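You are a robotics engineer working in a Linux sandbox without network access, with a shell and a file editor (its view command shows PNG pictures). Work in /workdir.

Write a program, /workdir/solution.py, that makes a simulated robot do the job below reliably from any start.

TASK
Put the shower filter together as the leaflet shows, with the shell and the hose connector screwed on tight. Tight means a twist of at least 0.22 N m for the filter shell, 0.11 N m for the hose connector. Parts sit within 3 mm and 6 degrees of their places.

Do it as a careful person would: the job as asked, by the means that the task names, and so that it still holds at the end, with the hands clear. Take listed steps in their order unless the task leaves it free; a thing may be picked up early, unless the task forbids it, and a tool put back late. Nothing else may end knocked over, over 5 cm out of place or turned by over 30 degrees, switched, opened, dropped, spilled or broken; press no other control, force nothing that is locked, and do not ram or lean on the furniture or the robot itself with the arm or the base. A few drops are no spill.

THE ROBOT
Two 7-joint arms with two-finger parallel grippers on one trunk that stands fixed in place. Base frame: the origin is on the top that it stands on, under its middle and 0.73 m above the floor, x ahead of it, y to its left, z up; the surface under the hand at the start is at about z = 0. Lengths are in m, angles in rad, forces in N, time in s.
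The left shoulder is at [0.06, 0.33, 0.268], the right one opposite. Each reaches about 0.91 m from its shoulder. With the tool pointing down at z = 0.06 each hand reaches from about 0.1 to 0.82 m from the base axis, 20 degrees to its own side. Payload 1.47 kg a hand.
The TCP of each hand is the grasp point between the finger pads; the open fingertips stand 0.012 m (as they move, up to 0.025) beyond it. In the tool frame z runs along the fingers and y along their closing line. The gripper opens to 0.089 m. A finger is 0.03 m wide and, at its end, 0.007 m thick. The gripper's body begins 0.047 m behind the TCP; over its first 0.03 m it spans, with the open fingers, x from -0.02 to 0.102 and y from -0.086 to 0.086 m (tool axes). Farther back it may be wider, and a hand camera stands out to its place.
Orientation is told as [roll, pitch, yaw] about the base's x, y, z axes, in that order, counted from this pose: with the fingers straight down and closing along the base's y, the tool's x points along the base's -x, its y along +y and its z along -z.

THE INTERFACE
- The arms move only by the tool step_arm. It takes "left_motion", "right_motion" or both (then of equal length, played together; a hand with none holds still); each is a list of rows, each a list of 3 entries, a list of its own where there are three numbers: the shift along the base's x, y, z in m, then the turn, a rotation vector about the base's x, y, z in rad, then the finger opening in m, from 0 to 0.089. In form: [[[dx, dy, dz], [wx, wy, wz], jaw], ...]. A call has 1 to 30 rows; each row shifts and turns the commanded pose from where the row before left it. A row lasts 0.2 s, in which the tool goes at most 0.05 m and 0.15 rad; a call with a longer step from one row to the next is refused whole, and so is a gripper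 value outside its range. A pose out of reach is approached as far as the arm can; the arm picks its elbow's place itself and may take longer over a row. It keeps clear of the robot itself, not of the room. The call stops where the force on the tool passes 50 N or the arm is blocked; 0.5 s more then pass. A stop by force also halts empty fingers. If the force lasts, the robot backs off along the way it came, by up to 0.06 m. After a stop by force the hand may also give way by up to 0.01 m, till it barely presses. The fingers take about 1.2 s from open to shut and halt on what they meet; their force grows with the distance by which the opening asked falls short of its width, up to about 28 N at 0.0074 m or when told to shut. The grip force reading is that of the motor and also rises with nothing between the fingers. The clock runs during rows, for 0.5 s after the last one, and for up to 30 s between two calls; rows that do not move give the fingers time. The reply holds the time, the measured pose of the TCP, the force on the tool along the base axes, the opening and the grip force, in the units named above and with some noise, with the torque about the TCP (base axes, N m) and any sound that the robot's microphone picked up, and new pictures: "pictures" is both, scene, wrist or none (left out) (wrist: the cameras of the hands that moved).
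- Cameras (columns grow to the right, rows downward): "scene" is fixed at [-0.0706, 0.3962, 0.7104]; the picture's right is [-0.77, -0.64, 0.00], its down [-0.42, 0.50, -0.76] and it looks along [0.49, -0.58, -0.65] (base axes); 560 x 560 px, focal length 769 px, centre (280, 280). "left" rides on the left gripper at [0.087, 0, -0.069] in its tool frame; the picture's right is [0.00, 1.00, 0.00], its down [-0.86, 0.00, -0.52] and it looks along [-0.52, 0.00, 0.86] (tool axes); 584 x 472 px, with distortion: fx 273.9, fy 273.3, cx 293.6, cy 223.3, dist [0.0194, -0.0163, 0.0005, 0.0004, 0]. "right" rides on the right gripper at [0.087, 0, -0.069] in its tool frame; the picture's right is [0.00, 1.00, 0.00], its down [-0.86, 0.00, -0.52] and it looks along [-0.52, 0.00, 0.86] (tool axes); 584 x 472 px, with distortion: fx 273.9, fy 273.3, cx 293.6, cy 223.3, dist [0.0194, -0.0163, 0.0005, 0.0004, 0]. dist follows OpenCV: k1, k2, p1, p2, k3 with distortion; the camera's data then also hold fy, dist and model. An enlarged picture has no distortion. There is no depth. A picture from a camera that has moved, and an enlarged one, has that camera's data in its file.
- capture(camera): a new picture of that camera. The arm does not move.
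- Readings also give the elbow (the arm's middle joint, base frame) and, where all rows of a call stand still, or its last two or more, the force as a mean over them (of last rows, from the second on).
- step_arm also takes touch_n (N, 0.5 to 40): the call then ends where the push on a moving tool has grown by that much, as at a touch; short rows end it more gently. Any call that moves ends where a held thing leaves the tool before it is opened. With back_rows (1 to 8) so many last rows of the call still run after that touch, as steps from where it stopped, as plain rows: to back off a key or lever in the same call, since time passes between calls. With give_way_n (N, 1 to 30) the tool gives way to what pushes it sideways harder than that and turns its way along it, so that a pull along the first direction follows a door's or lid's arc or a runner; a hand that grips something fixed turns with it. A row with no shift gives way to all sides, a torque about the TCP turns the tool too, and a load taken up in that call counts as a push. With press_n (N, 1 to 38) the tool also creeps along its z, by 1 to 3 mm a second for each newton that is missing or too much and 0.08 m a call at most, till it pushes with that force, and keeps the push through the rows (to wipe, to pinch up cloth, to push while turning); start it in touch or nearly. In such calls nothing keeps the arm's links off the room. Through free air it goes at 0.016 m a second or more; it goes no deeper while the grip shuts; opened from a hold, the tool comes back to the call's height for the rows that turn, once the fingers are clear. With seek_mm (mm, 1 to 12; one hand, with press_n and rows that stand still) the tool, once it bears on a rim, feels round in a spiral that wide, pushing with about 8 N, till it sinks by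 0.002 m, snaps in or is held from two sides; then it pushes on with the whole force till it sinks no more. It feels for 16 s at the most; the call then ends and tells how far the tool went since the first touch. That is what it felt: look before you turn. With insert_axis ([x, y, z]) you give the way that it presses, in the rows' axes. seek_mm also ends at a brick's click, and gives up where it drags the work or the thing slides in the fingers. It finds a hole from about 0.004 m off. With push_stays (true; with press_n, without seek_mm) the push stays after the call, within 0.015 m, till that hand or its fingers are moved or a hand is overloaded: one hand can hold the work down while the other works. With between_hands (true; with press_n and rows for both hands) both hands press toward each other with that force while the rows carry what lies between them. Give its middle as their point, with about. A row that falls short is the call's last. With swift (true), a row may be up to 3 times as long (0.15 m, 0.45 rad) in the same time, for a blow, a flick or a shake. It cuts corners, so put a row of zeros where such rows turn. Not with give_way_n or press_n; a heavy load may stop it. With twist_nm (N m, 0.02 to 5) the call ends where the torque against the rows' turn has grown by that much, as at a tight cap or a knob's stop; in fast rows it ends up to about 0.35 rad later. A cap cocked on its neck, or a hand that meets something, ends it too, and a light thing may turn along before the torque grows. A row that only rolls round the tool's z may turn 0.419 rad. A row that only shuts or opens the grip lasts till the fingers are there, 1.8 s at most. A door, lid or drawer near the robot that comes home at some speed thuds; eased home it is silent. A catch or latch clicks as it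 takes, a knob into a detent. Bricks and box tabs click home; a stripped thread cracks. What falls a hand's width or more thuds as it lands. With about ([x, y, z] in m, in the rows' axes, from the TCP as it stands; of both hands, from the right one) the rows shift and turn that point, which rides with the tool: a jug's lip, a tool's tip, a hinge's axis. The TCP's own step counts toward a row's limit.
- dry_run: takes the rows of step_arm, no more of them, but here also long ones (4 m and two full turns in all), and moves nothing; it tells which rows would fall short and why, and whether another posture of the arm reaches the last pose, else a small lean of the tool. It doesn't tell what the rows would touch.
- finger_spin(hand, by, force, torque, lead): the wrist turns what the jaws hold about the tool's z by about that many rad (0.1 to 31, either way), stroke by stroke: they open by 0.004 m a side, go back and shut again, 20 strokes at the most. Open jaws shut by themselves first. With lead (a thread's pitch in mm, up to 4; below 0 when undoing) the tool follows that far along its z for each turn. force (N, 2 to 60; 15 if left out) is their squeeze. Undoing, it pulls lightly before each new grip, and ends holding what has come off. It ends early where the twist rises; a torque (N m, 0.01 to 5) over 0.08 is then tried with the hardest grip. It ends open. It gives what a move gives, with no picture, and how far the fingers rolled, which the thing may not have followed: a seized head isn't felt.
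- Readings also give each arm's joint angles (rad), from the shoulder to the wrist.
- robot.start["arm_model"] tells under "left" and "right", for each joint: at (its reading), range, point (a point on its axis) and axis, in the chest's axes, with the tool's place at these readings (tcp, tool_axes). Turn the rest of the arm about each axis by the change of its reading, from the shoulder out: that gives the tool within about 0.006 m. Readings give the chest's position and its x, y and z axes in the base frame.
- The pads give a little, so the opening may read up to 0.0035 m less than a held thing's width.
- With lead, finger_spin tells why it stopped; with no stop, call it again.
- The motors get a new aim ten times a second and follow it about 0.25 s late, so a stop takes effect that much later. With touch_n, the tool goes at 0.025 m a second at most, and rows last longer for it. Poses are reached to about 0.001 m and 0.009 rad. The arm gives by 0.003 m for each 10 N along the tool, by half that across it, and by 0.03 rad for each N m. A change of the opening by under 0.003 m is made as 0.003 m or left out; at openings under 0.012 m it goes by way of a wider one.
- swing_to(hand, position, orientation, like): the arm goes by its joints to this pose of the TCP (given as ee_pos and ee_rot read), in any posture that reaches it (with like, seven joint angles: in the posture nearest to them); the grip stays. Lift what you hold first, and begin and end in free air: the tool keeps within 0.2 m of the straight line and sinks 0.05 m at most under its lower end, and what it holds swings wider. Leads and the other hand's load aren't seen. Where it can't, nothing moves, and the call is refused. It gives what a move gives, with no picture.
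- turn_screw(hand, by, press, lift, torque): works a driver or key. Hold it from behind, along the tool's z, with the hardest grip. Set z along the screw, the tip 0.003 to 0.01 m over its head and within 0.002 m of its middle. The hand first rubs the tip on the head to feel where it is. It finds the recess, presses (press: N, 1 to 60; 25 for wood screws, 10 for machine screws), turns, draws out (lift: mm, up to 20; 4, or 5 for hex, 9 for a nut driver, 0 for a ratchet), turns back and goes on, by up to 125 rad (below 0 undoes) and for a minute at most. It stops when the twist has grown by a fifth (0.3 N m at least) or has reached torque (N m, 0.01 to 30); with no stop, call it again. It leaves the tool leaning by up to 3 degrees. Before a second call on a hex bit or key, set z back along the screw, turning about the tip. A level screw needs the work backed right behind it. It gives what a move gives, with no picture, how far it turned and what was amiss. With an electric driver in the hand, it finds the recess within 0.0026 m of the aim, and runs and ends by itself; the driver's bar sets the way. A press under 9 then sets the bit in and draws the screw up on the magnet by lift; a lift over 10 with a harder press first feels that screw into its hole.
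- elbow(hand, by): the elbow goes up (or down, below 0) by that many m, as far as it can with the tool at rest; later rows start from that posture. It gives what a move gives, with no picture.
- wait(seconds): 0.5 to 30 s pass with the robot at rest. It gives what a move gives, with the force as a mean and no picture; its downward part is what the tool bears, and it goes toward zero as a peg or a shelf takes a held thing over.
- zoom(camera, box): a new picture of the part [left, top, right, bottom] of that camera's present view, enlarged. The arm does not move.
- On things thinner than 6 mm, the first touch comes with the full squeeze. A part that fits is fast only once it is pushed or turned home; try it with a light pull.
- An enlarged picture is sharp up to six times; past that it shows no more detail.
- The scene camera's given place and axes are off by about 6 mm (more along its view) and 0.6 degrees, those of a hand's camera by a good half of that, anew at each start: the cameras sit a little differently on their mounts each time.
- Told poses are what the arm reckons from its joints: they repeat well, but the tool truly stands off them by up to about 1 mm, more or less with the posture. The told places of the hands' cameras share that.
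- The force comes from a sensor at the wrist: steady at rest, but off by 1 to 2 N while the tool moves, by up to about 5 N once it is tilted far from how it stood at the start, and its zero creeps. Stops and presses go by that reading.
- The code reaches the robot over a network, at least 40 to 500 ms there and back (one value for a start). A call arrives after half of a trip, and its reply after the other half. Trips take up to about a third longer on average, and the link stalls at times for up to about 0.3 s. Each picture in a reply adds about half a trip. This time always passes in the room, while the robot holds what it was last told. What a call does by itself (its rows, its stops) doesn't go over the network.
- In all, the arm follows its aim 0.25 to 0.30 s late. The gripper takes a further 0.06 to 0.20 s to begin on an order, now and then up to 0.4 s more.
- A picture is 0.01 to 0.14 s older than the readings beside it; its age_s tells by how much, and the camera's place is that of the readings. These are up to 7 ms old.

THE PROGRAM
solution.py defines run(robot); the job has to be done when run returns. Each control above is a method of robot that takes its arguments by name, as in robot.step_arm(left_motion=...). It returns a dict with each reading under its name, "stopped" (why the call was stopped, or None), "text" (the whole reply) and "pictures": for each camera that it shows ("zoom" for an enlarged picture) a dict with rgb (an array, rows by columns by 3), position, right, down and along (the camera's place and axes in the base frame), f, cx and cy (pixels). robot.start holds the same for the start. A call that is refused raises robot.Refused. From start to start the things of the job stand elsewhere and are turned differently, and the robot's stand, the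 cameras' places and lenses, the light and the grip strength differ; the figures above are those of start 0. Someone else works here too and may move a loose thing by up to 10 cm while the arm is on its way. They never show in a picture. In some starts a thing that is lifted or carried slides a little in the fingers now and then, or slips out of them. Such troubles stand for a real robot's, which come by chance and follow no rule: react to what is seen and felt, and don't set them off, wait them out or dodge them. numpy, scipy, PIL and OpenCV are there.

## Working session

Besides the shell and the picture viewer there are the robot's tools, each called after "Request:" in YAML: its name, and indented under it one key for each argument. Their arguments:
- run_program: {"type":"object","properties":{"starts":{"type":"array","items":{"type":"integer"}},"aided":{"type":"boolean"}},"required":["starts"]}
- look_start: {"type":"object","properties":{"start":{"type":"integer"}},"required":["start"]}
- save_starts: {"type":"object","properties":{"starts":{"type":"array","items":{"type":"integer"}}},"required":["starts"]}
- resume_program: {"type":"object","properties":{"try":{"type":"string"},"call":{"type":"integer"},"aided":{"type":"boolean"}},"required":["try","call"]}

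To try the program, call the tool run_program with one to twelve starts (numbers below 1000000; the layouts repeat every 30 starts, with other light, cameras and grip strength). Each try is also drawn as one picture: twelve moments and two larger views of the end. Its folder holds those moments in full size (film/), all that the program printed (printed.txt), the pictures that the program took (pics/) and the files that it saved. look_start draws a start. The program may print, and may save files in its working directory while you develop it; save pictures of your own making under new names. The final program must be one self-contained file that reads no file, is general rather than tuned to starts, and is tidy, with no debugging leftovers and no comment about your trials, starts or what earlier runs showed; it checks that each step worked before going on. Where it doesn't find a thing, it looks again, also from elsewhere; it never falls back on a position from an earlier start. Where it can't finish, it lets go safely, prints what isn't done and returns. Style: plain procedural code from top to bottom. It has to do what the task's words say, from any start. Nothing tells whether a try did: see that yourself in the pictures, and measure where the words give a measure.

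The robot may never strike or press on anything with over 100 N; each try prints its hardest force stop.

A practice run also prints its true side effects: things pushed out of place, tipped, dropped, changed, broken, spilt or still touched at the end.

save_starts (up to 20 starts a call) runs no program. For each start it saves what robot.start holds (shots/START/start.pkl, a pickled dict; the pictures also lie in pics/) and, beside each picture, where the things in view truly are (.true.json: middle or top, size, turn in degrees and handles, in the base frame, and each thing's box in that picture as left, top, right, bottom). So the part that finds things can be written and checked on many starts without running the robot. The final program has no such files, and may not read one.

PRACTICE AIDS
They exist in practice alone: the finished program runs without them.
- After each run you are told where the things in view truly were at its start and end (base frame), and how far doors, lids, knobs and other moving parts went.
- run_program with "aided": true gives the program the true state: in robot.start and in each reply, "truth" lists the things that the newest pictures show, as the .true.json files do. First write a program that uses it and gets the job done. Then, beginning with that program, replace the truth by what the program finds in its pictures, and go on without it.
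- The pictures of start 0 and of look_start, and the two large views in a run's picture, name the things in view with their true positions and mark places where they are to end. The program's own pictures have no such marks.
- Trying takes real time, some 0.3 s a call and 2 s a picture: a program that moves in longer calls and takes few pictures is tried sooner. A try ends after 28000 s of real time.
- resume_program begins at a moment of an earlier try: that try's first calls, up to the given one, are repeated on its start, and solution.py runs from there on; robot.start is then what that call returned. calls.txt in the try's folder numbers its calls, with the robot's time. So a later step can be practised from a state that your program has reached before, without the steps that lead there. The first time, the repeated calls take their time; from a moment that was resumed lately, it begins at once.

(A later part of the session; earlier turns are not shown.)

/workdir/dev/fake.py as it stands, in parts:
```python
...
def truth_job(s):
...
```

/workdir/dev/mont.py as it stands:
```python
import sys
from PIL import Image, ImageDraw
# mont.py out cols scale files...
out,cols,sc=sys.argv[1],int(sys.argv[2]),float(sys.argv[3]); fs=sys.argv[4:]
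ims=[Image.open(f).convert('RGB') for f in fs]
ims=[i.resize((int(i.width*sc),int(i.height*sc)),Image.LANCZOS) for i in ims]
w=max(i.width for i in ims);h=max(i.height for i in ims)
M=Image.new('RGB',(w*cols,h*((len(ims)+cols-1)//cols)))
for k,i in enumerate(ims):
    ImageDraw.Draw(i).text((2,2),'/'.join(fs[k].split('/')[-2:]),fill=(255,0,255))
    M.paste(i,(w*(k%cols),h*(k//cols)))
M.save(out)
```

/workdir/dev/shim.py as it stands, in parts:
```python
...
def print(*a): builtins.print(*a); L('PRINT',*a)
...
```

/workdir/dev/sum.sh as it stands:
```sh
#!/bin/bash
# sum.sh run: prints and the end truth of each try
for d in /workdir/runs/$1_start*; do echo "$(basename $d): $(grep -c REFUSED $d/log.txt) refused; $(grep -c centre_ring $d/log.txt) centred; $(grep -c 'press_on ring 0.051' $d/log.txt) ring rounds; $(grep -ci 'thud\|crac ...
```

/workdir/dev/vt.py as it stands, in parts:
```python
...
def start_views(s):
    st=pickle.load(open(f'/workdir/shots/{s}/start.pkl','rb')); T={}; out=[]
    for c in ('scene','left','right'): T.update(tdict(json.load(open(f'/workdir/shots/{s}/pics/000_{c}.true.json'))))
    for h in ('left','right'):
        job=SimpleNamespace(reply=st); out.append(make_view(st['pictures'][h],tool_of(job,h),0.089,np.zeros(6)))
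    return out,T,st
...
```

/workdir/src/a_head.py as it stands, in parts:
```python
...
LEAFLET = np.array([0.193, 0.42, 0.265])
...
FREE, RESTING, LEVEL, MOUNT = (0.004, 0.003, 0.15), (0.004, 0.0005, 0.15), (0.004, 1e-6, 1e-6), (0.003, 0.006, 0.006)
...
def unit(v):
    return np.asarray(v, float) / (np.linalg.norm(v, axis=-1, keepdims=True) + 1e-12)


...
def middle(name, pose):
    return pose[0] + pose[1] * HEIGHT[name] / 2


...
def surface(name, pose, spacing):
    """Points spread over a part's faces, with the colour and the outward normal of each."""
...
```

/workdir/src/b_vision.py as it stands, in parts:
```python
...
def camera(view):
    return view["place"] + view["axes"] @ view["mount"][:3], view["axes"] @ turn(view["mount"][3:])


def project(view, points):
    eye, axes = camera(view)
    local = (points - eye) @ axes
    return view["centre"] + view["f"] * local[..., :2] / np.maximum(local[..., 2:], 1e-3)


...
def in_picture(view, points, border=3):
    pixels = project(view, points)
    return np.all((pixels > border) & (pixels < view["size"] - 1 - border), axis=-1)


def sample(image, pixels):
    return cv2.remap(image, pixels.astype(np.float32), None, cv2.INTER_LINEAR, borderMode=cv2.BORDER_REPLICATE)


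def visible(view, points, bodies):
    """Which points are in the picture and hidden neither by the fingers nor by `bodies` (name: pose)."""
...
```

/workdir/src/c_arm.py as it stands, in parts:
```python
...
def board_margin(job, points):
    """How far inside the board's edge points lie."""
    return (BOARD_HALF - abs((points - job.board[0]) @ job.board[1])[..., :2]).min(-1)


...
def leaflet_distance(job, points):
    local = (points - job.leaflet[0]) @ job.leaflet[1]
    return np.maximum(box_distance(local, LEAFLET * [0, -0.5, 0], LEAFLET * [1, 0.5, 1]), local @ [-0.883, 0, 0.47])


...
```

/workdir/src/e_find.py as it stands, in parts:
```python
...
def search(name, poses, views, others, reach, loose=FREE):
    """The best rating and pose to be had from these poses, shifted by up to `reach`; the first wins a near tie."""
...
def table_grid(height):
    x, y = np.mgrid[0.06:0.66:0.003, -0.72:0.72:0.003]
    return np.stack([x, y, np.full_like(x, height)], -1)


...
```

Request:
run_program:
  starts: [27,28,29,42,31,46,56,51]
  aided: true

```text
start 27: the program ran to its end; ended at 825 s after 382 calls; force stops 0; side effects: none; picture: runs/044_start27/film.png
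truly, at the start (base frame, m): filter cup middle [0.3, 0.016, 0.038], turned -88.0 degrees; strainer middle [0.196, 0.062, 0.035], turned 61.0 degrees; pleated cartridge middle [0.408, 0.022, 0.039], turned -49.0 degrees; sealing ring middle [0.249, -0.11, 0.02], turned -88.0 degrees; filter shell middle [0.398, -0.141, 0.045], turned -85.0 degrees; hose connector middle [0.359, 0.105, 0.028], turned 156.0 degrees; shower filter leaflet middle [0.584, 0.105, 0.133], turned -86.0 degrees; teal work board middle [0.3, 0.016, 0.009], turned -88.0 degrees
truly, at the end (base frame, m): filter cup middle [0.257, -0.005, 0.038], turned 102.0 degrees; strainer middle [0.257, -0.006, 0.059], turned -93.0 degrees; pleated cartridge middle [0.257, -0.006, 0.071], turned 156.0 degrees; sealing ring middle [0.257, -0.005, 0.053], turned 118.0 degrees; filter shell middle [0.257, -0.005, 0.09], turned 158.0 degrees; hose connector middle [0.257, -0.005, 0.13], turned -165.0 degrees; face cloth middle [0.462, 0.543, 0.018], its own corners [[0.52, 0.545, 0.003], [0.496, 0.441, 0.018], [0.442, 0.421, 0.029], [0.519, 0.659, 0.003]], 29% lying open
Trying again: the fingers did not close on the cartridge.
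The shell is tightened with 0.40 N m.
The connector is tightened with 0.25 N m.
The filter is put together.

start 28: the program ran to its end; ended at 936 s after 446 calls; force stops 0; side effects: none; picture: runs/044_start28/film.png
truly, at the start (base frame, m): filter cup middle [0.291, 0.138, 0.038], turned -100.0 degrees; strainer middle [0.201, 0.17, 0.035], turned 105.0 degrees; pleated cartridge middle [0.409, 0.176, 0.039], turned -35.0 degrees; sealing ring middle [0.266, -0.123, 0.02], turned -91.0 degrees; filter shell middle [0.413, -0.216, 0.045], turned 111.0 degrees; hose connector middle [0.352, -0.14, 0.028], turned -157.0 degrees; face cloth middle [0.462, 0.543, 0.018], its own corners [[0.519, 0.545, 0.003], [0.496, 0.442, 0.018], [0.442, 0.421, 0.029], [0.519, 0.66, 0.003]], 29% lying open; shower filter leaflet middle [0.581, -0.015, 0.133], turned -90.0 degrees; teal work board middle [0.323, 0.001, 0.009], turned -91.0 degrees
truly, at the end (base frame, m): filter cup middle [0.25, 0.046, 0.038], turned 80.0 degrees; pleated cartridge middle [0.25, 0.045, 0.071], turned 159.0 degrees; sealing ring middle [0.25, 0.046, 0.053], turned 103.0 degrees; filter shell middle [0.25, 0.046, 0.09], turned 31.0 degrees; hose connector middle [0.25, 0.046, 0.13], turned 65.0 degrees; face cloth middle [0.462, 0.543, 0.018], its own corners [[0.519, 0.545, 0.003], [0.496, 0.442, 0.018], [0.442, 0.421, 0.029], [0.519, 0.66, 0.003]], 29% lying open
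Trying again: the fingers did not close on the cartridge.
The shell is tightened with 0.38 N m.
Trying again: the right arm was stopped on its way (stopped (right hand): the held thing left the tool; the commanded pose is now the measured one).
The connector is tightened with 0.27 N m.
The filter is put together.

start 29: the program ran to its end; ended at 919 s after 422 calls; force stops 0; side effects: none; picture: runs/044_start29/film.png
truly, at the start (base frame, m): filter cup middle [0.425, -0.174, 0.038], turned -86.0 degrees; strainer middle [0.235, 0.066, 0.035], turned 10.0 degrees; pleated cartridge middle [0.408, 0.135, 0.039], turned 112.0 degrees; sealing ring middle [0.266, -0.07, 0.02], turned -89.0 degrees; filter shell middle [0.392, -0.075, 0.045], turned -104.0 degrees; hose connector middle [0.403, 0.0, 0.028], turned -163.0 degrees; teal work board middle [0.319, 0.056, 0.009], turned -89.0 degrees; shower filter leaflet middle [0.594, 0.087, 0.133], turned -88.0 degrees
truly, at the end (base frame, m): filter cup middle [0.322, 0.035, 0.038], turned 42.0 degrees; strainer middle [0.322, 0.034, 0.059], turned 153.0 degrees; pleated cartridge middle [0.323, 0.034, 0.071], turned -111.0 degrees; sealing ring middle [0.322, 0.035, 0.053], turned 57.0 degrees; filter shell middle [0.322, 0.035, 0.09], turned -14.0 degrees; hose connector middle [0.322, 0.035, 0.13], turned 88.0 degrees; face cloth middle [0.462, 0.593, 0.018], its own corners [[0.52, 0.595, 0.003], [0.496, 0.491, 0.018], [0.442, 0.471, 0.029], [0.519, 0.709, 0.003]], 29% lying open
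Trying again: the cartridge did not come up with the hand.
The shell is tightened with 0.49 N m.
Trying again: the connector is not in the hand as it should be.
The connector is tightened with 0.22 N m.
The filter is put together.

start 42: the program ran to its end; ended at 704 s after 371 calls; force stops 0; side effects: none; picture: runs/044_start42/film.png
truly, at the start (base frame, m): filter cup middle [0.375, -0.32, 0.028], turned 33.0 degrees; strainer middle [0.204, -0.002, 0.035], turned -15.0 degrees; pleated cartridge middle [0.444, 0.075, 0.039], turned -97.0 degrees; sealing ring middle [0.257, -0.169, 0.02], turned -91.0 degrees; filter shell middle [0.365, -0.188, 0.045], turned -43.0 degrees; hose connector middle [0.363, -0.037, 0.028], turned -168.0 degrees; shower filter leaflet middle [0.59, -0.05, 0.133], turned -90.0 degrees; teal work board middle [0.314, -0.045, 0.009], turned -91.0 degrees
truly, at the end (base frame, m): filter cup middle [0.295, 0.04, 0.038], turned 19.0 degrees; pleated cartridge middle [0.296, 0.04, 0.071], turned -95.0 degrees; sealing ring middle [0.296, 0.04, 0.053], turned -90.0 degrees; filter shell middle [0.295, 0.04, 0.09], turned -44.0 degrees; hose connector middle [0.295, 0.04, 0.13], turned -176.0 degrees; face cloth middle [0.462, 0.493, 0.018], its own corners [[0.52, 0.495, 0.003], [0.496, 0.391, 0.018], [0.442, 0.371, 0.029], [0.519, 0.609, 0.003]], 29% lying open
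The shell is tightened with 0.39 N m.
The connector is tightened with 0.24 N m.
The filter is put together.

start 31: the program ran to its end; ended at 757 s after 391 calls; force stops 0; side effects: none; picture: runs/044_start31/film.png
truly, at the start (base frame, m): filter cup middle [0.286, -0.003, 0.038], turned 12.0 degrees; strainer middle [0.137, 0.036, 0.035], turned -12.0 degrees; pleated cartridge middle [0.322, 0.176, 0.039], turned -94.0 degrees; sealing ring middle [0.203, -0.106, 0.02], turned -94.0 degrees; filter shell middle [0.362, -0.111, 0.045], turned 50.0 degrees; hose connector middle [0.357, 0.102, 0.028], turned 127.0 degrees; shower filter leaflet middle [0.551, 0.086, 0.133], turned -91.0 degrees; teal work board middle [0.267, 0.015, 0.009], turned -94.0 degrees; face cloth middle [0.412, 0.543, 0.018], its own corners [[0.47, 0.545, 0.003], [0.446, 0.441, 0.018], [0.392, 0.421, 0.029], [0.469, 0.659, 0.003]], 29% lying open
truly, at the end (base frame, m): filter cup middle [0.29, 0.002, 0.038], turned -136.0 degrees; pleated cartridge middle [0.29, 0.0, 0.071], turned 118.0 degrees; sealing ring middle [0.29, 0.001, 0.053], turned 114.0 degrees; filter shell middle [0.29, 0.002, 0.09], turned 167.0 degrees; hose connector middle [0.29, 0.002, 0.13], turned -97.0 degrees; face cloth middle [0.412, 0.543, 0.018], its own corners [[0.47, 0.545, 0.003], [0.446, 0.441, 0.018], [0.392, 0.421, 0.029], [0.469, 0.659, 0.003]], 29% lying open
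The shell is tightened with 0.44 N m.
The connector is tightened with 0.24 N m.
The filter is put together.

start 46: the program ran to its end; ended at 646 s after 290 calls; force stops 0; side effects: none; picture: runs/044_start46/film.png
truly, at the start (base frame, m): filter cup middle [0.32, 0.106, 0.038], turned 178.0 degrees; strainer middle [0.181, -0.115, 0.035], turned -180.0 degrees; pleated cartridge middle [0.418, 0.051, 0.039], turned -67.0 degrees; sealing ring middle [0.238, -0.262, 0.02], turned -90.0 degrees; filter shell middle [0.36, -0.071, 0.045], turned 134.0 degrees; hose connector middle [0.391, -0.328, 0.028], turned -89.0 degrees; teal work board middle [0.293, -0.137, 0.009], turned -90.0 degrees; face cloth middle [0.462, 0.393, 0.018], its own corners [[0.519, 0.395, 0.003], [0.496, 0.291, 0.018], [0.442, 0.271, 0.029], [0.519, 0.509, 0.003]], 29% lying open; shower filter leaflet middle [0.592, -0.09, 0.133], turned -86.0 degrees
truly, at the end (base frame, m): filter cup middle [0.229, 0.005, 0.038], turned 163.0 degrees; strainer middle [0.229, 0.005, 0.059], turned -180.0 degrees; pleated cartridge middle [0.418, 0.051, 0.039], turned -67.0 degrees; sealing ring middle [0.238, -0.262, 0.02], turned -90.0 degrees; filter shell middle [0.36, -0.071, 0.045], turned 134.0 degrees; hose connector middle [0.391, -0.328, 0.028], turned -89.0 degrees; face cloth middle [0.462, 0.393, 0.018], its own corners [[0.519, 0.395, 0.003], [0.496, 0.291, 0.018], [0.442, 0.271, 0.029], [0.519, 0.509, 0.003]], 29% lying open
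Trying again: the strainer is not where it was seen.
Trying again: the cup is not to be seen.
Trying again: the cup is not to be seen.
Trying again: the cup is not to be seen.
Trying again: the strainer is not where it was seen.
Trying again: the cup is not to be seen.
Not fitted: strainer, cartridge, ring, shell, connector

start 56: the program ran to its end; ended at 767 s after 348 calls; force stops 0; side effects: none; picture: runs/044_start56/film.png
truly, at the start (base frame, m): filter cup middle [0.344, -0.433, 0.028], turned -37.0 degrees; strainer middle [0.194, 0.01, 0.035], turned -62.0 degrees; pleated cartridge middle [0.381, 0.036, 0.039], turned -23.0 degrees; sealing ring middle [0.273, -0.286, 0.02], turned -90.0 degrees; filter shell middle [0.43, -0.108, 0.045], turned 112.0 degrees; hose connector middle [0.448, -0.197, 0.028], turned 66.0 degrees; shower filter leaflet middle [0.59, -0.053, 0.133], turned -88.0 degrees; teal work board middle [0.328, -0.161, 0.009], turned -90.0 degrees
truly, at the end (base frame, m): filter cup middle [0.267, -0.155, 0.038], turned 18.0 degrees; pleated cartridge middle [0.268, -0.154, 0.071], turned 45.0 degrees; sealing ring middle [0.267, -0.155, 0.053], turned -21.0 degrees; filter shell middle [0.267, -0.155, 0.09], turned 174.0 degrees; hose connector middle [0.267, -0.155, 0.13], turned 104.0 degrees; face cloth middle [0.462, 0.393, 0.018], its own corners [[0.519, 0.395, 0.003], [0.496, 0.291, 0.018], [0.442, 0.271, 0.029], [0.519, 0.509, 0.003]], 29% lying open
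The shell is tightened with 0.38 N m.
The connector is tightened with 0.30 N m.
The filter is put together.

start 51: the program ran to its end; ended at 896 s after 454 calls; force stops 0; side effects: none; picture: runs/044_start51/film.png
truly, at the start (base frame, m): filter cup middle [0.367, 0.138, 0.038], turned 109.0 degrees; strainer middle [0.196, 0.068, 0.035], turned 148.0 degrees; pleated cartridge middle [0.359, 0.026, 0.039], turned 163.0 degrees; sealing ring middle [0.271, -0.236, 0.02], turned -86.0 degrees; filter shell middle [0.39, -0.121, 0.045], turned -64.0 degrees; hose connector middle [0.42, -0.038, 0.028], turned -174.0 degrees; shower filter leaflet middle [0.604, -0.15, 0.133], turned -90.0 degrees; teal work board middle [0.317, -0.107, 0.009], turned -86.0 degrees; face cloth middle [0.462, 0.393, 0.018], its own corners [[0.519, 0.395, 0.003], [0.496, 0.292, 0.018], [0.442, 0.271, 0.029], [0.519, 0.51, 0.003]], 29% lying open
truly, at the end (base frame, m): filter cup middle [0.263, -0.109, 0.038], turned -54.0 degrees; pleated cartridge middle [0.262, -0.109, 0.071], turned -17.0 degrees; sealing ring middle [0.263, -0.109, 0.053], turned 107.0 degrees; filter shell middle [0.263, -0.109, 0.09], turned 115.0 degrees; hose connector middle [0.263, -0.109, 0.13], turned 14.0 degrees; face cloth middle [0.462, 0.393, 0.018], its own corners [[0.519, 0.395, 0.003], [0.496, 0.292, 0.018], [0.442, 0.271, 0.029], [0.519, 0.51, 0.003]], 29% lying open
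The shell is tightened with 0.51 N m.
Trying again: the right arm was stopped on its way (stopped (right hand): the held thing left the tool; the commanded pose is now the measured one).
Trying again: the connector did not come up with the hand.
The connector is tightened with 0.28 N m.
The filter is put together.
```

```bash
cd /workdir; dev/sum.sh 044 | cut -c1-220; grep "SEE\|PRINT\|FOUND cup\|FOUND stra\|MOUNT\|press" runs/044_start46/log.txt | sed 's/  */ /g' | cut -c1-150 | head -60; ls runs/044_start46/*.jpg | sed 's/.*\///' | head -50 | tr '\n' ' '
```

```text
044_start27: 0 refused; 0 centred; 1 ring rounds; 0 sounds;  382 825 END cpu 65 rss 392
 77 138 PRINT Trying again: the fingers did not close on the cartridge.
044_start28: 2 refused; 0 centred; 1 ring rounds; 0 sounds;  446 936 END cpu 82 rss 392
 96 182 PRINT Trying again: the fingers did not close on the cartridge.
 284 600 PRINT Trying again: the right arm was stopped on its way (stopped (right hand): the held thing left the tool; the commanded pose is now the measured one).
044_start29: 0 refused; 0 centred; 1 ring rounds; 0 sounds;  422 919 END cpu 349 rss 392
 81 151 PRINT Trying again: the cartridge did not come up with the hand.
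 269 564 PRINT Trying again: the connector is not in the hand as it should be.
044_start31: 2 refused; 0 centred; 1 ring rounds; 0 sounds;  391 757 END cpu 65 rss 392
044_start42: 0 refused; 0 centred; 1 ring rounds; 0 sounds;  371 704 END cpu 48 rss 397
044_start46: 0 refused; 0 centred; 0 ring rounds; 0 sounds;  290 646 END cpu 325 rss 393
 85 169 PRINT Trying again: the strainer is not where it was seen.
 121 244 PRINT Trying again: the cup is not to be seen.
 157 331 PRINT Trying again: the cup is not to be seen.
 193 417 PRINT Trying again: the cup is not to be seen.
 248 551 PRINT Trying again: the strainer is not where it was seen.
 284 624 PRINT Trying again: the cup is not to be seen.
044_start51: 0 refused; 0 centred; 1 ring rounds; 0 sounds;  454 896 END cpu 83 rss 430
 237 470 PRINT Trying again: the right arm was stopped on its way (stopped (right hand): the held thing left the tool; the commanded pose is now the measured one).
 260 516 PRINT Trying again: the connector did not come up with the hand.
044_start56: 0 refused; 0 centred; 1 ring rounds; 0 sounds;  348 767 END cpu 46 rss 392
 12 14 FOUND cup [316.6 107.3 10.5] tilt 1.2 err[-2.8 1.2 0.4] t0
 12 14 FOUND strainer [192.3 -116.5 34.0] tilt 110.4 err[-11.4 4.3 -9.7] t0
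 20 36 FOUND cup [321.7 105.9 10.2] tilt 0.6 err[1.5 -0.3 0.2] t0
 20 36 FOUND strainer [193.2 -115.8 34.0] tilt 111.7 err[-9.6 7.2 -10.3] t0
 28 56 FOUND cup [321.7 105.9 10.2] tilt 0.6 err[1.5 -0.3 0.2] t0
 28 56 FOUND strainer [177.7 -124.2 10.3] tilt 1.8 err[-2.6 -8.7 0.3] t0
 36 76 FOUND cup [322.0 102.8 11.0] tilt 2.6 err[1.0 -2.4 0.9] t0
 36 76 FOUND strainer [177.7 -124.2 10.3] tilt 1.8 err[-2.6 -8.7 0.3] t0
 39 98 SEE strainer 0.60 1 [182.0 -111.4 10.0] tilt 0.0 err[1.0 3.6 -0.0] t0
 41 100 SEE strainer 0.56 1 [179.5 -112.2 10.0] tilt 0.0 err[-1.5 2.8 -0.0] t0
 43 102 SEE strainer 0.61 1 [177.6 -115.5 10.0] tilt 0.0 err[-3.4 -0.5 -0.0] t0
 45 105 SEE strainer 0.58 1 [179.2 -118.2 10.0] tilt 0.0 err[-1.8 -3.2 -0.0] t0
 47 108 SEE strainer 0.55 1 [183.0 -118.7 10.0] tilt 0.0 err[2.0 -3.7 -0.0] t0
 49 110 SEE strainer 0.54 1 [183.4 -117.7 10.0] tilt 0.0 err[2.4 -2.7 -0.0] t0
 49 110 MOUNT [1.4 -0.7 -1.2 7.6 2.8 -2.8]
 52 115 SEE cup 0.64 1 [320.6 105.8 10.0] tilt 0.0 err[0.6 -0.2 -0.0] t0
 53 115 SEE cartridge 0.38 1 [418.5 50.0 10.0] tilt 0.0 err[0.5 -1.0 -0.0] t0
 63 136 SEE cup 0.71 1 [229.1 4.4 10.0] tilt 0.0 err[0.1 -0.6 -0.0] t0
 66 141 SEE strainer 0.55 1 [181.4 -115.0 10.0] tilt 0.0 err[0.4 -0.0 -0.0] t0
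 67 141 SEE cup 0.71 1 [229.0 5.1 10.0] tilt 0.0 err[-0.0 0.1 -0.0] t0
 75 152 SEE cup 0.67 1 [228.8 4.8 10.0] tilt 0.0 err[-0.2 -0.2 -0.0] t0
 79 164 press_home strainer
 81 165 SEE cup 0.51 1 [228.9 4.6 10.0] tilt 0.0 err[-0.1 -0.4 -0.0] t0
 82 165 SEE strainer 0.19 1 [228.2 4.7 34.0] tilt 0.1 err[-0.7 -0.3 0.0] t0
 85 169 SEE strainer 0.25 2 [228.6 4.7 34.6] tilt 0.0 err[-0.4 -0.4 0.6] t0
 85 169 PRINT Trying again: the strainer is not where it was seen.
 97 183 FOUND strainer [229.4 2.0 17.7] tilt 20.6 err[-5.9 3.1 -17.9] t0
 105 202 FOUND strainer [230.6 7.3 19.8] tilt 26.3 err[-3.8 -7.4 -16.8] t0
 113 223 FOUND strainer [230.6 7.3 19.8] tilt 26.3 err[-3.8 -7.4 -16.8] t0
 121 244 FOUND strainer [230.6 7.3 19.8] tilt 26.3 err[-3.8 -7.4 -16.8] t0
 121 244 PRINT Trying again: the cup is not to be seen.
 133 270 FOUND strainer [230.5 1.8 18.3] tilt 22.4 err[-5.0 3.8 -17.6] t0
 141 289 FOUND strainer [230.5 1.8 18.3] tilt 22.4 err[-5.0 3.8 -17.6] t0
 149 309 FOUND strainer [230.5 1.8 18.3] tilt 22.4 err[-5.0 3.8 -17.6] t0
 157 331 FOUND strainer [230.5 1.8 18.3] tilt 22.4 err[-5.0 3.8 -17.6] t0
 157 331 PRINT Trying again: the cup is not to be seen.
 169 357 FOUND strainer [211.1 17.8 34.0] tilt 109.4 err[-36.7 27.1 -33.3] t0
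 177 375 FOUND strainer [211.1 17.8 34.0] tilt 109.4 err[-36.7 27.1 -33.3] t0
 185 396 FOUND strainer [211.1 17.8 34.0] tilt 109.4 err[-36.7 27.1 -33.3] t0
 193 417 FOUND strainer [211.1 17.8 34.0] tilt 109.4 err[-36.7 27.1 -33.3] t0
 193 417 PRINT Trying again: the cup is not to be seen.
 205 443 FOUND strainer [210.8 -16.5 34.0] tilt 109.4 err[-33.3 -39.6 -33.3] t0
 213 464 FOUND cup [228.7 2.4 10.0] tilt 0.1 err[-0.2 -2.5 0.0] t0
 213 464 FOUND strainer [240.2 18.1 44.4] tilt 18.9 err[6.3 6.6 9.0] t0
 221 487 FOUND cup [227.7 -1.2 10.1] tilt 0.4 err[-1.1 -6.2 0.1] t0
 221 487 FOUND strainer [235.6 -11.5 43.6] tilt 10.9 err[4.9 -12.2 9.1] t0
 229 510 FOUND cup [227.7 -1.2 10.1] tilt 0.4 err[-1.1 -6.2 0.1] t0
 229 510 FOUND strainer [235.6 -11.5 43.6] tilt 10.9 err[4.9 -12.2 9.1] t0
 232 532 SEE shell 0.77 1 [361.2 -66.8 10.0] tilt 0.0 err[1.2 4.2 -0.5] t0
 234 534 SEE shell 0.71 1 [358.4 -67.6 10.0] tilt 0.0 err[-1.6 3.4 -0.5] t0
 236 536 SEE shell 0.78 1 [356.6 -70.9 10.0] tilt 0.0 err[-3.4 0.1 -0.5] t0
 238 539 SEE shell 0.69 1 [357.9 -73.8 10.0] tilt 0.0 err[-2.1 -2.8 -0.5] t0
 240 541 SEE shell 0.79 1 [362.0 -74.3 10.0] tilt 0.0 err[2.0 -3.3 -0.5] t0
 242 543 SEE shell 0.72 1 [361.8 -73.3 10.0] tilt 0.0 err[1.8 -2.3 -0.5] t0
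 242 543 MOUNT [1.3 0.0 -1.4 11.0 3.7 -1.1]
 245 547 SEE strainer 0.28 1 [228.7 4.8 34.6] tilt 0.0 err[-0.3 -0.2 0.6] t0
 248 551 SEE strainer 0.23 2 [228.6 4.9 34.9] tilt 0.1 err[-0.4 -0.1 0.9] t0
 248 551 PRINT Trying again: the strainer is not where it was seen.
 260 564 FOUND strainer [212.6 24.0 34.0] tilt 111.1 err[-30.4 37.7 -34.0] t0
 268 582 FOUND strainer [212.6 24.0 34.0] tilt 111.1 err[-30.4 37.7 -34.0] t0
v0012_1_survey.jpg v0012_2_survey.jpg v0012_3_survey.jpg v0012_4_survey.jpg v0020_5_survey.jpg v0020_6_survey.jpg v0020_7_survey.jpg v0020_8_survey.jpg v0028_10_survey.jpg v0028_11_survey.jpg v0028_12_survey.jpg v0028_9_survey.jpg v0036_13_survey.jpg v0036_14_survey.jpg v0036_15_survey.jpg v0036_16_survey.jpg v0039_17_strainer.jpg v0041_18_strainer.jpg v0043_19_strainer.jpg v0045_20_strainer.jpg v0047_21_strainer.jpg v0049_22_strainer.jpg v0052_23_cup.jpg v0053_24_cartridge.jpg v0058_25_held_cup.jpg v0063_26_cup.jpg v0066_27_strainer.jpg v0067_28_cup.jpg v0072_29_held_strainer.jpg v0074_30_held_strainer.jpg v0075_31_cup.jpg v0081_32_cup.jpg v0082_33_strainer.jpg v0085_34_strainer.jpg v0085_35_strainer.jpg v0097_36_survey.jpg v0097_37_survey.jpg v0097_38_survey.jpg v0097_39_survey.jpg v0105_40_survey.jpg v0105_41_survey.jpg v0105_42_survey.jpg v0105_43_survey.jpg v0113_44_survey.jpg v0113_45_survey.jpg v0113_46_survey.jpg v0113_47_survey.jpg v0121_48_survey.jpg v0121_49_survey.jpg v0121_50_survey.jpg 
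```

```bash
cd /workdir && d=runs/044_start46; python dev/mont.py /tmp/a.png 3 0.65 $d/v0012_2_survey.jpg $d/v0012_3_survey.jpg $d/v0012_4_survey.jpg $d/v0053_24*jpg $d/v0081_32*jpg $d/v0082_33*jpg; grep "^  12.*FOUND\|^  36.*FOUND" $d/log.txt; cat dev/colstat.py
```

```text
  12  14  FOUND shell [355.8 -69.4 10.6] tilt 1.2 err[-3.6 1.3 0.1] t0
  12  14  FOUND cup [316.6 107.3 10.5] tilt 1.2 err[-2.8 1.2 0.4] t0
  12  14  FOUND cartridge [418.3 47.3 10.0] tilt 1.2 err[0.8 -3.4 0.0] t0
  12  14  FOUND ring [233.1 -260.3 17.2] tilt 0.9 err[-4.8 1.6 0.2] t0
  12  14  FOUND strainer [192.3 -116.5 34.0] tilt 110.4 err[-11.4 4.3 -9.7] t0
  36  76  FOUND shell [363.8 -75.4 10.6] tilt 1.1 err[3.1 -4.4 0.1] t0
  36  76  FOUND cup [322.0 102.8 11.0] tilt 2.6 err[1.0 -2.4 0.9] t0
  36  76  FOUND cartridge [418.3 44.4 9.8] tilt 0.6 err[0.5 -6.4 -0.2] t0
  36  76  FOUND ring [234.8 -258.9 16.9] tilt 0.3 err[-3.2 3.1 -0.1] t0
  36  76  FOUND strainer [177.7 -124.2 10.3] tilt 1.8 err[-2.6 -8.7 0.3] t0
exec(open('/workdir/dev/vt.py').read())
out=[]
for f in sorted(sum([glob.glob(p) for p in sys.argv[1:]],[])):
    if 'survey' in f: continue
    v=loadv(f)
    for n,p in v['bodies'].items():
        x=v['truth'].get(NM[n.split()[0]])
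        if not x or np.linalg.norm(middle(n.split()[0],p)-x['centre'])>0.003 or not in_picture(v,middle(n,p)): continue
        pts,cols,outw=surface(n,p,0.004)
        cols[(cols=='steel')&(outw[:,2]<0.45)]=''
        seen=((unit(camera(v)[0]-pts)*outw).sum(1)>0.3)&(cols!='')
        seen[seen]=visible(v,pts[seen],{**v['others'],n:p})
        sm=cv2.GaussianBlur(v['log'],(0,0),0.8)
        r=rate(n,p,[v],v['others'])[0]
        for c in set(cols[seen]):
            px=project(v,pts[seen&(cols==c)]); s=sample(sm,px[None])[0]
            if len(s)>8: out.append((f,n,c,s[:,[0,2]]-s[:,1:2],sample(likeness(v,c),px[None]).mean(),r))
pickle.dump(out,open('/tmp/col.pkl','wb'))
```

View /tmp/a.png

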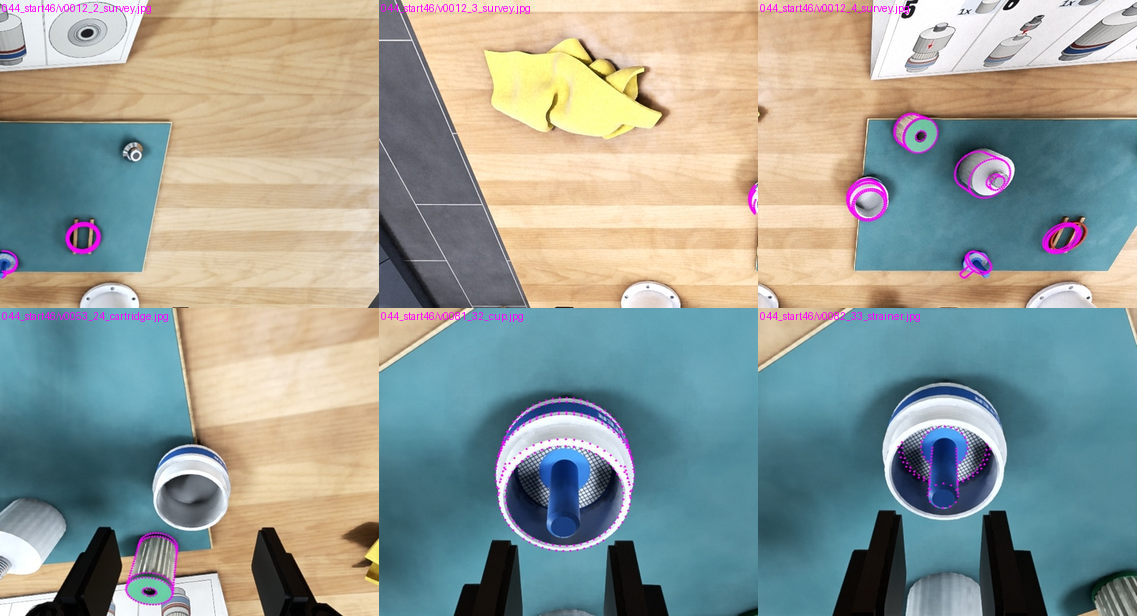

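Request:
save_starts:
  starts: [46,100,101,102,103,104,105,106,107,108,109,110,111,112,113,114,115,116,117,118]

```text
shots/46: start.pkl, pics/000_scene.true.json, pics/000_right.true.json, pics/000_left.true.json
shots/100: start.pkl, pics/000_scene.true.json, pics/000_right.true.json, pics/000_left.true.json
shots/101: start.pkl, pics/000_scene.true.json, pics/000_right.true.json, pics/000_left.true.json
shots/102: start.pkl, pics/000_scene.true.json, pics/000_right.true.json, pics/000_left.true.json
shots/103: start.pkl, pics/000_scene.true.json, pics/000_right.true.json, pics/000_left.true.json
shots/104: start.pkl, pics/000_scene.true.json, pics/000_right.true.json, pics/000_left.true.json
shots/105: start.pkl, pics/000_scene.true.json, pics/000_right.true.json, pics/000_left.true.json
shots/106: start.pkl, pics/000_scene.true.json, pics/000_right.true.json, pics/000_left.true.json
shots/107: start.pkl, pics/000_scene.true.json, pics/000_right.true.json, pics/000_left.true.json
shots/108: start.pkl, pics/000_scene.true.json, pics/000_right.true.json, pics/000_left.true.json
shots/109: start.pkl, pics/000_scene.true.json, pics/000_right.true.json, pics/000_left.true.json
shots/110: start.pkl, pics/000_scene.true.json, pics/000_right.true.json, pics/000_left.true.json
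shots/111: start.pkl, pics/000_scene.true.json, pics/000_right.true.json, pics/000_left.true.json
shots/112: start.pkl, pics/000_scene.true.json, pics/000_right.true.json, pics/000_left.true.json
shots/113: start.pkl, pics/000_scene.true.json, pics/000_right.true.json, pics/000_left.true.json
shots/114: start.pkl, pics/000_scene.true.json, pics/000_right.true.json, pics/000_left.true.json
shots/115: start.pkl, pics/000_scene.true.json, pics/000_right.true.json, pics/000_left.true.json
shots/116: start.pkl, pics/000_scene.true.json, pics/000_right.true.json, pics/000_left.true.json
shots/117: start.pkl, pics/000_scene.true.json, pics/000_right.true.json, pics/000_left.true.json
shots/118: start.pkl, pics/000_scene.true.json, pics/000_right.true.json, pics/000_left.true.json
```

```bash
cd /workdir; ls shots | wc -l; ls shots/100 shots/100/pics shots/3 shots/3/pics
```

```text
50
shots/100:
pics
start.pkl

shots/100/pics:
000_left.json
000_left.png
000_left.true.json
000_right.json
000_right.png
000_right.true.json
000_scene.json
000_scene.png
000_scene.true.json

shots/3:
pics
start.pkl

shots/3/pics:
000_left.json
000_left.png
000_left.true.json
000_right.json
000_right.png
000_right.true.json
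000_scene.json
000_scene.png
000_scene.true.json
```

Request:
save_starts:
  starts: [119,120,121,122,123,124,125,126,127,128,129,130,131,132,133,134,135,136,137,138]

```text
shots/119: start.pkl, pics/000_scene.true.json, pics/000_right.true.json, pics/000_left.true.json
shots/120: start.pkl, pics/000_scene.true.json, pics/000_right.true.json, pics/000_left.true.json
shots/121: start.pkl, pics/000_scene.true.json, pics/000_right.true.json, pics/000_left.true.json
shots/122: start.pkl, pics/000_scene.true.json, pics/000_right.true.json, pics/000_left.true.json
shots/123: start.pkl, pics/000_scene.true.json, pics/000_right.true.json, pics/000_left.true.json
shots/124: start.pkl, pics/000_scene.true.json, pics/000_right.true.json, pics/000_left.true.json
shots/125: start.pkl, pics/000_scene.true.json, pics/000_right.true.json, pics/000_left.true.json
shots/126: start.pkl, pics/000_scene.true.json, pics/000_right.true.json, pics/000_left.true.json
shots/127: start.pkl, pics/000_scene.true.json, pics/000_right.true.json, pics/000_left.true.json
shots/128: start.pkl, pics/000_scene.true.json, pics/000_right.true.json, pics/000_left.true.json
shots/129: start.pkl, pics/000_scene.true.json, pics/000_right.true.json, pics/000_left.true.json
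shots/130: start.pkl, pics/000_scene.true.json, pics/000_right.true.json, pics/000_left.true.json
shots/131: start.pkl, pics/000_scene.true.json, pics/000_right.true.json, pics/000_left.true.json
shots/132: start.pkl, pics/000_scene.true.json, pics/000_right.true.json, pics/000_left.true.json
shots/133: start.pkl, pics/000_scene.true.json, pics/000_right.true.json, pics/000_left.true.json
shots/134: start.pkl, pics/000_scene.true.json, pics/000_right.true.json, pics/000_left.true.json
shots/135: start.pkl, pics/000_scene.true.json, pics/000_right.true.json, pics/000_left.true.json
shots/136: start.pkl, pics/000_scene.true.json, pics/000_right.true.json, pics/000_left.true.json
shots/137: start.pkl, pics/000_scene.true.json, pics/000_right.true.json, pics/000_left.true.json
shots/138: start.pkl, pics/000_scene.true.json, pics/000_right.true.json, pics/000_left.true.json
```

Request:
save_starts:
  starts: [139,140,141,142,143,144,145,146,147,148,149,150,151,152,153,154,155,156,157,158]

```text
shots/139: start.pkl, pics/000_scene.true.json, pics/000_right.true.json, pics/000_left.true.json
shots/140: start.pkl, pics/000_scene.true.json, pics/000_right.true.json, pics/000_left.true.json
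shots/141: start.pkl, pics/000_scene.true.json, pics/000_right.true.json, pics/000_left.true.json
shots/142: start.pkl, pics/000_scene.true.json, pics/000_right.true.json, pics/000_left.true.json
shots/143: start.pkl, pics/000_scene.true.json, pics/000_right.true.json, pics/000_left.true.json
shots/144: start.pkl, pics/000_scene.true.json, pics/000_right.true.json, pics/000_left.true.json
shots/145: start.pkl, pics/000_scene.true.json, pics/000_right.true.json, pics/000_left.true.json
shots/146: start.pkl, pics/000_scene.true.json, pics/000_right.true.json, pics/000_left.true.json
shots/147: start.pkl, pics/000_scene.true.json, pics/000_right.true.json, pics/000_left.true.json
shots/148: start.pkl, pics/000_scene.true.json, pics/000_right.true.json, pics/000_left.true.json
shots/149: start.pkl, pics/000_scene.true.json, pics/000_right.true.json, pics/000_left.true.json
shots/150: start.pkl, pics/000_scene.true.json, pics/000_right.true.json, pics/000_left.true.json
shots/151: start.pkl, pics/000_scene.true.json, pics/000_right.true.json, pics/000_left.true.json
shots/152: start.pkl, pics/000_scene.true.json, pics/000_right.true.json, pics/000_left.true.json
shots/153: start.pkl, pics/000_scene.true.json, pics/000_right.true.json, pics/000_left.true.json
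shots/154: start.pkl, pics/000_scene.true.json, pics/000_right.true.json, pics/000_left.true.json
shots/155: start.pkl, pics/000_scene.true.json, pics/000_right.true.json, pics/000_left.true.json
shots/156: start.pkl, pics/000_scene.true.json, pics/000_right.true.json, pics/000_left.true.json
shots/157: start.pkl, pics/000_scene.true.json, pics/000_right.true.json, pics/000_left.true.json
shots/158: start.pkl, pics/000_scene.true.json, pics/000_right.true.json, pics/000_left.true.json
```

Request:
save_starts:
  starts: [159,160,161,162,163,164,165,166,167,168,169,170,171,172,173,174,175,176,177,178]

```text
shots/159: start.pkl, pics/000_scene.true.json, pics/000_right.true.json, pics/000_left.true.json
shots/160: start.pkl, pics/000_scene.true.json, pics/000_right.true.json, pics/000_left.true.json
shots/161: start.pkl, pics/000_scene.true.json, pics/000_right.true.json, pics/000_left.true.json
shots/162: start.pkl, pics/000_scene.true.json, pics/000_right.true.json, pics/000_left.true.json
shots/163: start.pkl, pics/000_scene.true.json, pics/000_right.true.json, pics/000_left.true.json
shots/164: start.pkl, pics/000_scene.true.json, pics/000_right.true.json, pics/000_left.true.json
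shots/165: start.pkl, pics/000_scene.true.json, pics/000_right.true.json, pics/000_left.true.json
shots/166: start.pkl, pics/000_scene.true.json, pics/000_right.true.json, pics/000_left.true.json
shots/167: start.pkl, pics/000_scene.true.json, pics/000_right.true.json, pics/000_left.true.json
shots/168: start.pkl, pics/000_scene.true.json, pics/000_right.true.json, pics/000_left.true.json
shots/169: start.pkl, pics/000_scene.true.json, pics/000_right.true.json, pics/000_left.true.json
shots/170: start.pkl, pics/000_scene.true.json, pics/000_right.true.json, pics/000_left.true.json
shots/171: start.pkl, pics/000_scene.true.json, pics/000_right.true.json, pics/000_left.true.json
shots/172: start.pkl, pics/000_scene.true.json, pics/000_right.true.json, pics/000_left.true.json
shots/173: start.pkl, pics/000_scene.true.json, pics/000_right.true.json, pics/000_left.true.json
shots/174: start.pkl, pics/000_scene.true.json, pics/000_right.true.json, pics/000_left.true.json
shots/175: start.pkl, pics/000_scene.true.json, pics/000_right.true.json, pics/000_left.true.json
shots/176: start.pkl, pics/000_scene.true.json, pics/000_right.true.json, pics/000_left.true.json
shots/177: start.pkl, pics/000_scene.true.json, pics/000_right.true.json, pics/000_left.true.json
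shots/178: start.pkl, pics/000_scene.true.json, pics/000_right.true.json, pics/000_left.true.json
```

```bash
cd /workdir && cat dev/fake.py | head -20; cat > dev/cast.py <<'EOF'
exec(open('dev/fake.py').read())
rows=[]; thumbs=[]
for s in sorted(int(d.split('/')[-1]) for d in glob.glob('shots/*')):
    views,T,st=start_views(s); job=truth_job(s)
    for h,v in zip(('left','right'),views):
        sm=cv2.GaussianBlur(v['log'],(0,0),0.8); row={'s':s,'h':h}
        def take(key,pts):
            if len(pts)>8:
                x=sample(sm,project(v,pts)[None])[0]; row[key]=np.column_stack([x[:,[0,2]]-x[:,1:2],x[:,1]])
        g=table_grid(0.005)[::3,::3].reshape(-1,3); g=g[visible(v,g,job.parts)]
        take('teal',g[board_margin(job,g)>0.02]); take('wood',g[(board_margin(job,g)<-0.02)&(g[:,0]>0.15)&(abs(g[:,1])<0.3)&(leaflet_distance(job,g)>0.01)&(g[:,0]<0.48)])
        q=np.array([[0.15*t,y,LEAFLET[2]*t] for t in np.arange(0.05,0.9,0.03) for y in np.arange(-0.19,0.19,0.01)]); q=job.leaflet[0]+q@job.leaflet[1].T
        take('leaf',q[visible(v,q,job.parts)])
        for n,p in job.parts.items():
            if not in_picture(v,middle(n,p),20): continue
            others={k:x for k,x in job.parts.items() if k!=n}
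            p=search(n,[p],[v],others,0.009,LEVEL)[1]
            pts,cols,outw=surface(n,p,0.003)
            cols[(cols=='steel')&(outw[:,2]<0.45)]=''
            seen=((unit(camera(v)[0]-pts)*outw).sum(1)>0.3)&(cols!='')
            seen[seen]=visible(v,pts[seen],{**others,n:p})
            for c in set(cols[seen]): take(n[:4]+'_'+c,pts[seen&(cols==c)])
        rows.append(row)
pickle.dump(rows,open('/tmp/cast.pkl','wb'))
EOF
time python dev/cast.py; python -c "import matplotlib; print(matplotlib.__version__)"
```

```text
exec(open('/workdir/dev/vt.py').read())
def truth_job(s):
    vs,T,st=start_views(s)
    job = SimpleNamespace(reply=dict(st), parts={n:tpose(T,n) for n in NM}, boxes={}, missed=[], arm={h: load_arm(st, h) for h in SIDE}, mount={h: np.zeros(6) for h in SIDE},
                          held=dict.fromkeys(SIDE), jaw=dict.fromkeys(SIDE, 0.089),stage=0,surveys=0)
    b=T['teal work board']; R=turn(UP*np.radians(b['yaw']+90)); job.board=np.array(b['centre'])*[1,1,0],R
    job.boxes['rails']=job.board[0]+R@RAILS[0],R,RAILS[1]
    b=T['shower filter leaflet']; R=turn(UP*np.radians(b['yaw']+90)); job.leaflet=np.array(b['centre'])*[1,1,0]-R[:,0]*0.0965,R
    if 'face cloth' in T: job.boxes['cloth']=np.array(T['face cloth']['centre'])*[1,1,0]+[.01,0,0],np.eye(3),np.array([.06,.125,.05])
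    job.aim = {h: tool_of(job, h) for h in SIDE}
    return job
def setq(job,h,q):
    p,R=forward(job.arm[h],q[None])[:2]; job.reply.update({h+'_joint angles':list(q),h+'_ee_pos':p[0],h+'_ee_rot':Rotation.from_matrix(R[0]@TOOL_DOWN).as_euler('xyz')}); job.aim[h]=p[0],R[0]
def swing(job,h,q,depth=0): setq(job,h,q); LEGS.append(job.aim[h][0]); return True
LEGS=[]Traceback (most recent call last):
  File "/workdir/dev/cast.py", line 4, in <module>
    views,T,st=start_views(s); job=truth_job(s)
                                   ~~~~~~~~~^^^
  File "<string>", line 4, in truth_job
  File "<string>", line 24, in tpose
KeyError: 'strainer'

real	0m14.117s
user	0m13.616s
sys	0m0.268s
Traceback (most recent call last):
  File "<string>", line 1, in <module>
    import matplotlib; print(matplotlib.__version__)
    ^^^^^^^^^^^^^^^^^
ModuleNotFoundError: No module named 'matplotlib'
```

```bash
cd /workdir && sed -i 's/job=truth_job(s)/job=truth_job(s%30)/' dev/cast.py && time python dev/cast.py; cat > /tmp/c.py <<'EOF'
import pickle,numpy as np,cv2
np.set_printoptions(precision=2,suppress=True,linewidth=170)
rows=pickle.load(open('/tmp/cast.pkl','rb'))
keys=sorted({k for r in rows for k in r}-{'s','h'})
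M={k:np.array([np.median(r[k],0) if k in r else [np.nan]*3 for r in rows]) for k in keys}
i46=[i for i,r in enumerate(rows) if r['s']==46]
for k in keys:
    m=M[k]; ok=~np.isnan(m[:,0])
    out='%-11s n%3d mean %s sd %s min %s max %s 46r %s'%(k,ok.sum(),np.nanmean(m,0),np.nanstd(m,0),np.nanmin(m,0)[:2],np.nanmax(m,0)[:2],m[i46[1]])
    print(out)
print('residual sd after subtracting a reference')
for k in keys:
    print('%-11s'%k,*['%s %s'%(ref,np.nanstd((M[k]-M[ref])[:,:2],0).round(3)*10) for ref in ('teal','wood','leaf')],'both',np.nanstd((M[k]-M['teal']/2-M['wood']/2)[:,:2],0)*10,'none',np.nanstd(M[k][:,:2],0)*10)
print('left-right',np.nanstd(M['teal'][::2]-M['teal'][1::2],0))
im=np.full((800,1100,3),255,np.uint8); rng=np.random.default_rng(3)
P=lambda p:(int(500+p[0]*450),int(420-p[1]*550))
for k in keys:
    c=tuple(int(x) for x in rng.uniform(0,220,3))
    for p in M[k]:
        if not np.isnan(p[0]): cv2.circle(im,P(p),2,c,-1)
    cv2.putText(im,k,P(np.nanmean(M[k],0)+[0.08,0,0]),0,0.4,c,1)
cv2.line(im,P((-2,0)),P((2,0)),(200,200,200)); cv2.line(im,P((0,-2)),P((0,2)),(200,200,200))
cv2.imwrite('/tmp/a.png',im)
EOF
python /tmp/c.py
```

```text
cart_cream  n117 mean [ 0.02 -0.14  5.17] sd [0.04 0.06 0.27] min [-0.08 -0.28] max [0.1 0. ] 46r [-0.03 -0.04  5.28]
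cart_green  n170 mean [-0.46 -0.28  5.3 ] sd [0.09 0.07 0.14] min [-0.67 -0.41] max [-0.2  -0.11] 46r [-0.66 -0.29  4.89]
conn_steel  n183 mean [-0.01 -0.04  4.88] sd [0.05 0.04 0.18] min [-0.21 -0.19] max [0.09 0.05] 46r [-0.05  0.05  4.78]
cup_blue    n 86 mean [-0.25  0.23  4.75] sd [0.12 0.1  0.32] min [-0.56 -0.09] max [0.11 0.49] 46r [-0.4   0.41  4.69]
cup_white   n144 mean [ 0.01 -0.04  5.1 ] sd [0.04 0.04 0.23] min [-0.13 -0.15] max [0.1  0.05] 46r [-0.05  0.05  5.13]
leaf        n219 mean [ 0.02 -0.05  5.44] sd [0.03 0.03 0.08] min [-0.12 -0.12] max [0.09 0.01] 46r [-0.02  0.01  5.34]
ring_red    n 47 mean [ 0.71 -0.15  4.34] sd [0.07 0.04 0.25] min [ 0.58 -0.24] max [ 0.86 -0.06] 46r [nan nan nan]
shel_white  n171 mean [ 0.   -0.03  5.43] sd [0.02 0.03 0.16] min [-0.07 -0.11] max [0.07 0.04] 46r [-0.04  0.04  5.53]
stra_blue   n 16 mean [-0.28  0.21  5.12] sd [0.1  0.08 0.18] min [-0.48  0.12] max [-0.15  0.39] 46r [nan nan nan]
stra_white  n 16 mean [-0.03  0.04  5.37] sd [0.03 0.02 0.11] min [-0.08  0.  ] max [0.02 0.09] 46r [nan nan nan]
teal        n219 mean [-0.36 -0.01  4.95] sd [0.04 0.04 0.13] min [-0.5 -0.1] max [-0.27  0.1 ] 46r [-0.44  0.1   4.89]
wood        n210 mean [ 0.21 -0.34  5.2 ] sd [0.05 0.06 0.14] min [ 0.   -0.47] max [ 0.35 -0.18] 46r [ 0.19 -0.26  5.1 ]
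residual sd after subtracting a reference
cart_cream  teal [0.26 0.49] wood [0.43 0.7 ] leaf [0.23 0.47] both [0.29 0.57] none [0.36 0.57]
cart_green  teal [0.87 0.56] wood [1.02 0.65] leaf [0.9  0.58] both [0.92 0.58] none [0.94 0.67]
conn_steel  teal [0.35 0.18] wood [0.56 0.47] leaf [0.37 0.23] both [0.41 0.3 ] none [0.47 0.41]
cup_blue    teal [1.18 0.97] wood [1.21 1.04] leaf [1.19 0.99] both [1.18 1.  ] none [1.25 1.  ]
cup_white   teal [0.14 0.16] wood [0.42 0.43] leaf [0.16 0.22] both [0.22 0.25] none [0.36 0.39]
leaf        teal [0.21 0.2 ] wood [0.42 0.44] leaf [0. 0.] both [0.24 0.28] none [0.27 0.27]
ring_red    teal [0.73 0.21] wood [0.8  0.43] leaf [0.69 0.32] both [0.71 0.26] none [0.71 0.44]
shel_white  teal [0.26 0.25] wood [0.45 0.51] leaf [0.13 0.16] both [0.29 0.35] none [0.25 0.29]
stra_blue   teal [0.95 0.8 ] wood [1.32 1.08] leaf [0.97 0.81] both [1.12 0.93] none [0.97 0.79]
stra_white  teal [0.15 0.19] wood [0.58 0.51] leaf [0.1  0.19] both [0.33 0.34] none [0.28 0.25]
teal        teal [0. 0.] wood [0.45 0.41] leaf [0.21 0.2 ] both [0.22 0.2 ] none [0.39 0.4 ]
wood        teal [0.45 0.41] wood [0. 0.] leaf [0.42 0.44] both [0.22 0.2 ] none [0.52 0.58]
left-right [0.03 0.03 0.15]
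real	0m44.620s
user	0m44.506s
sys	0m0.248s
```

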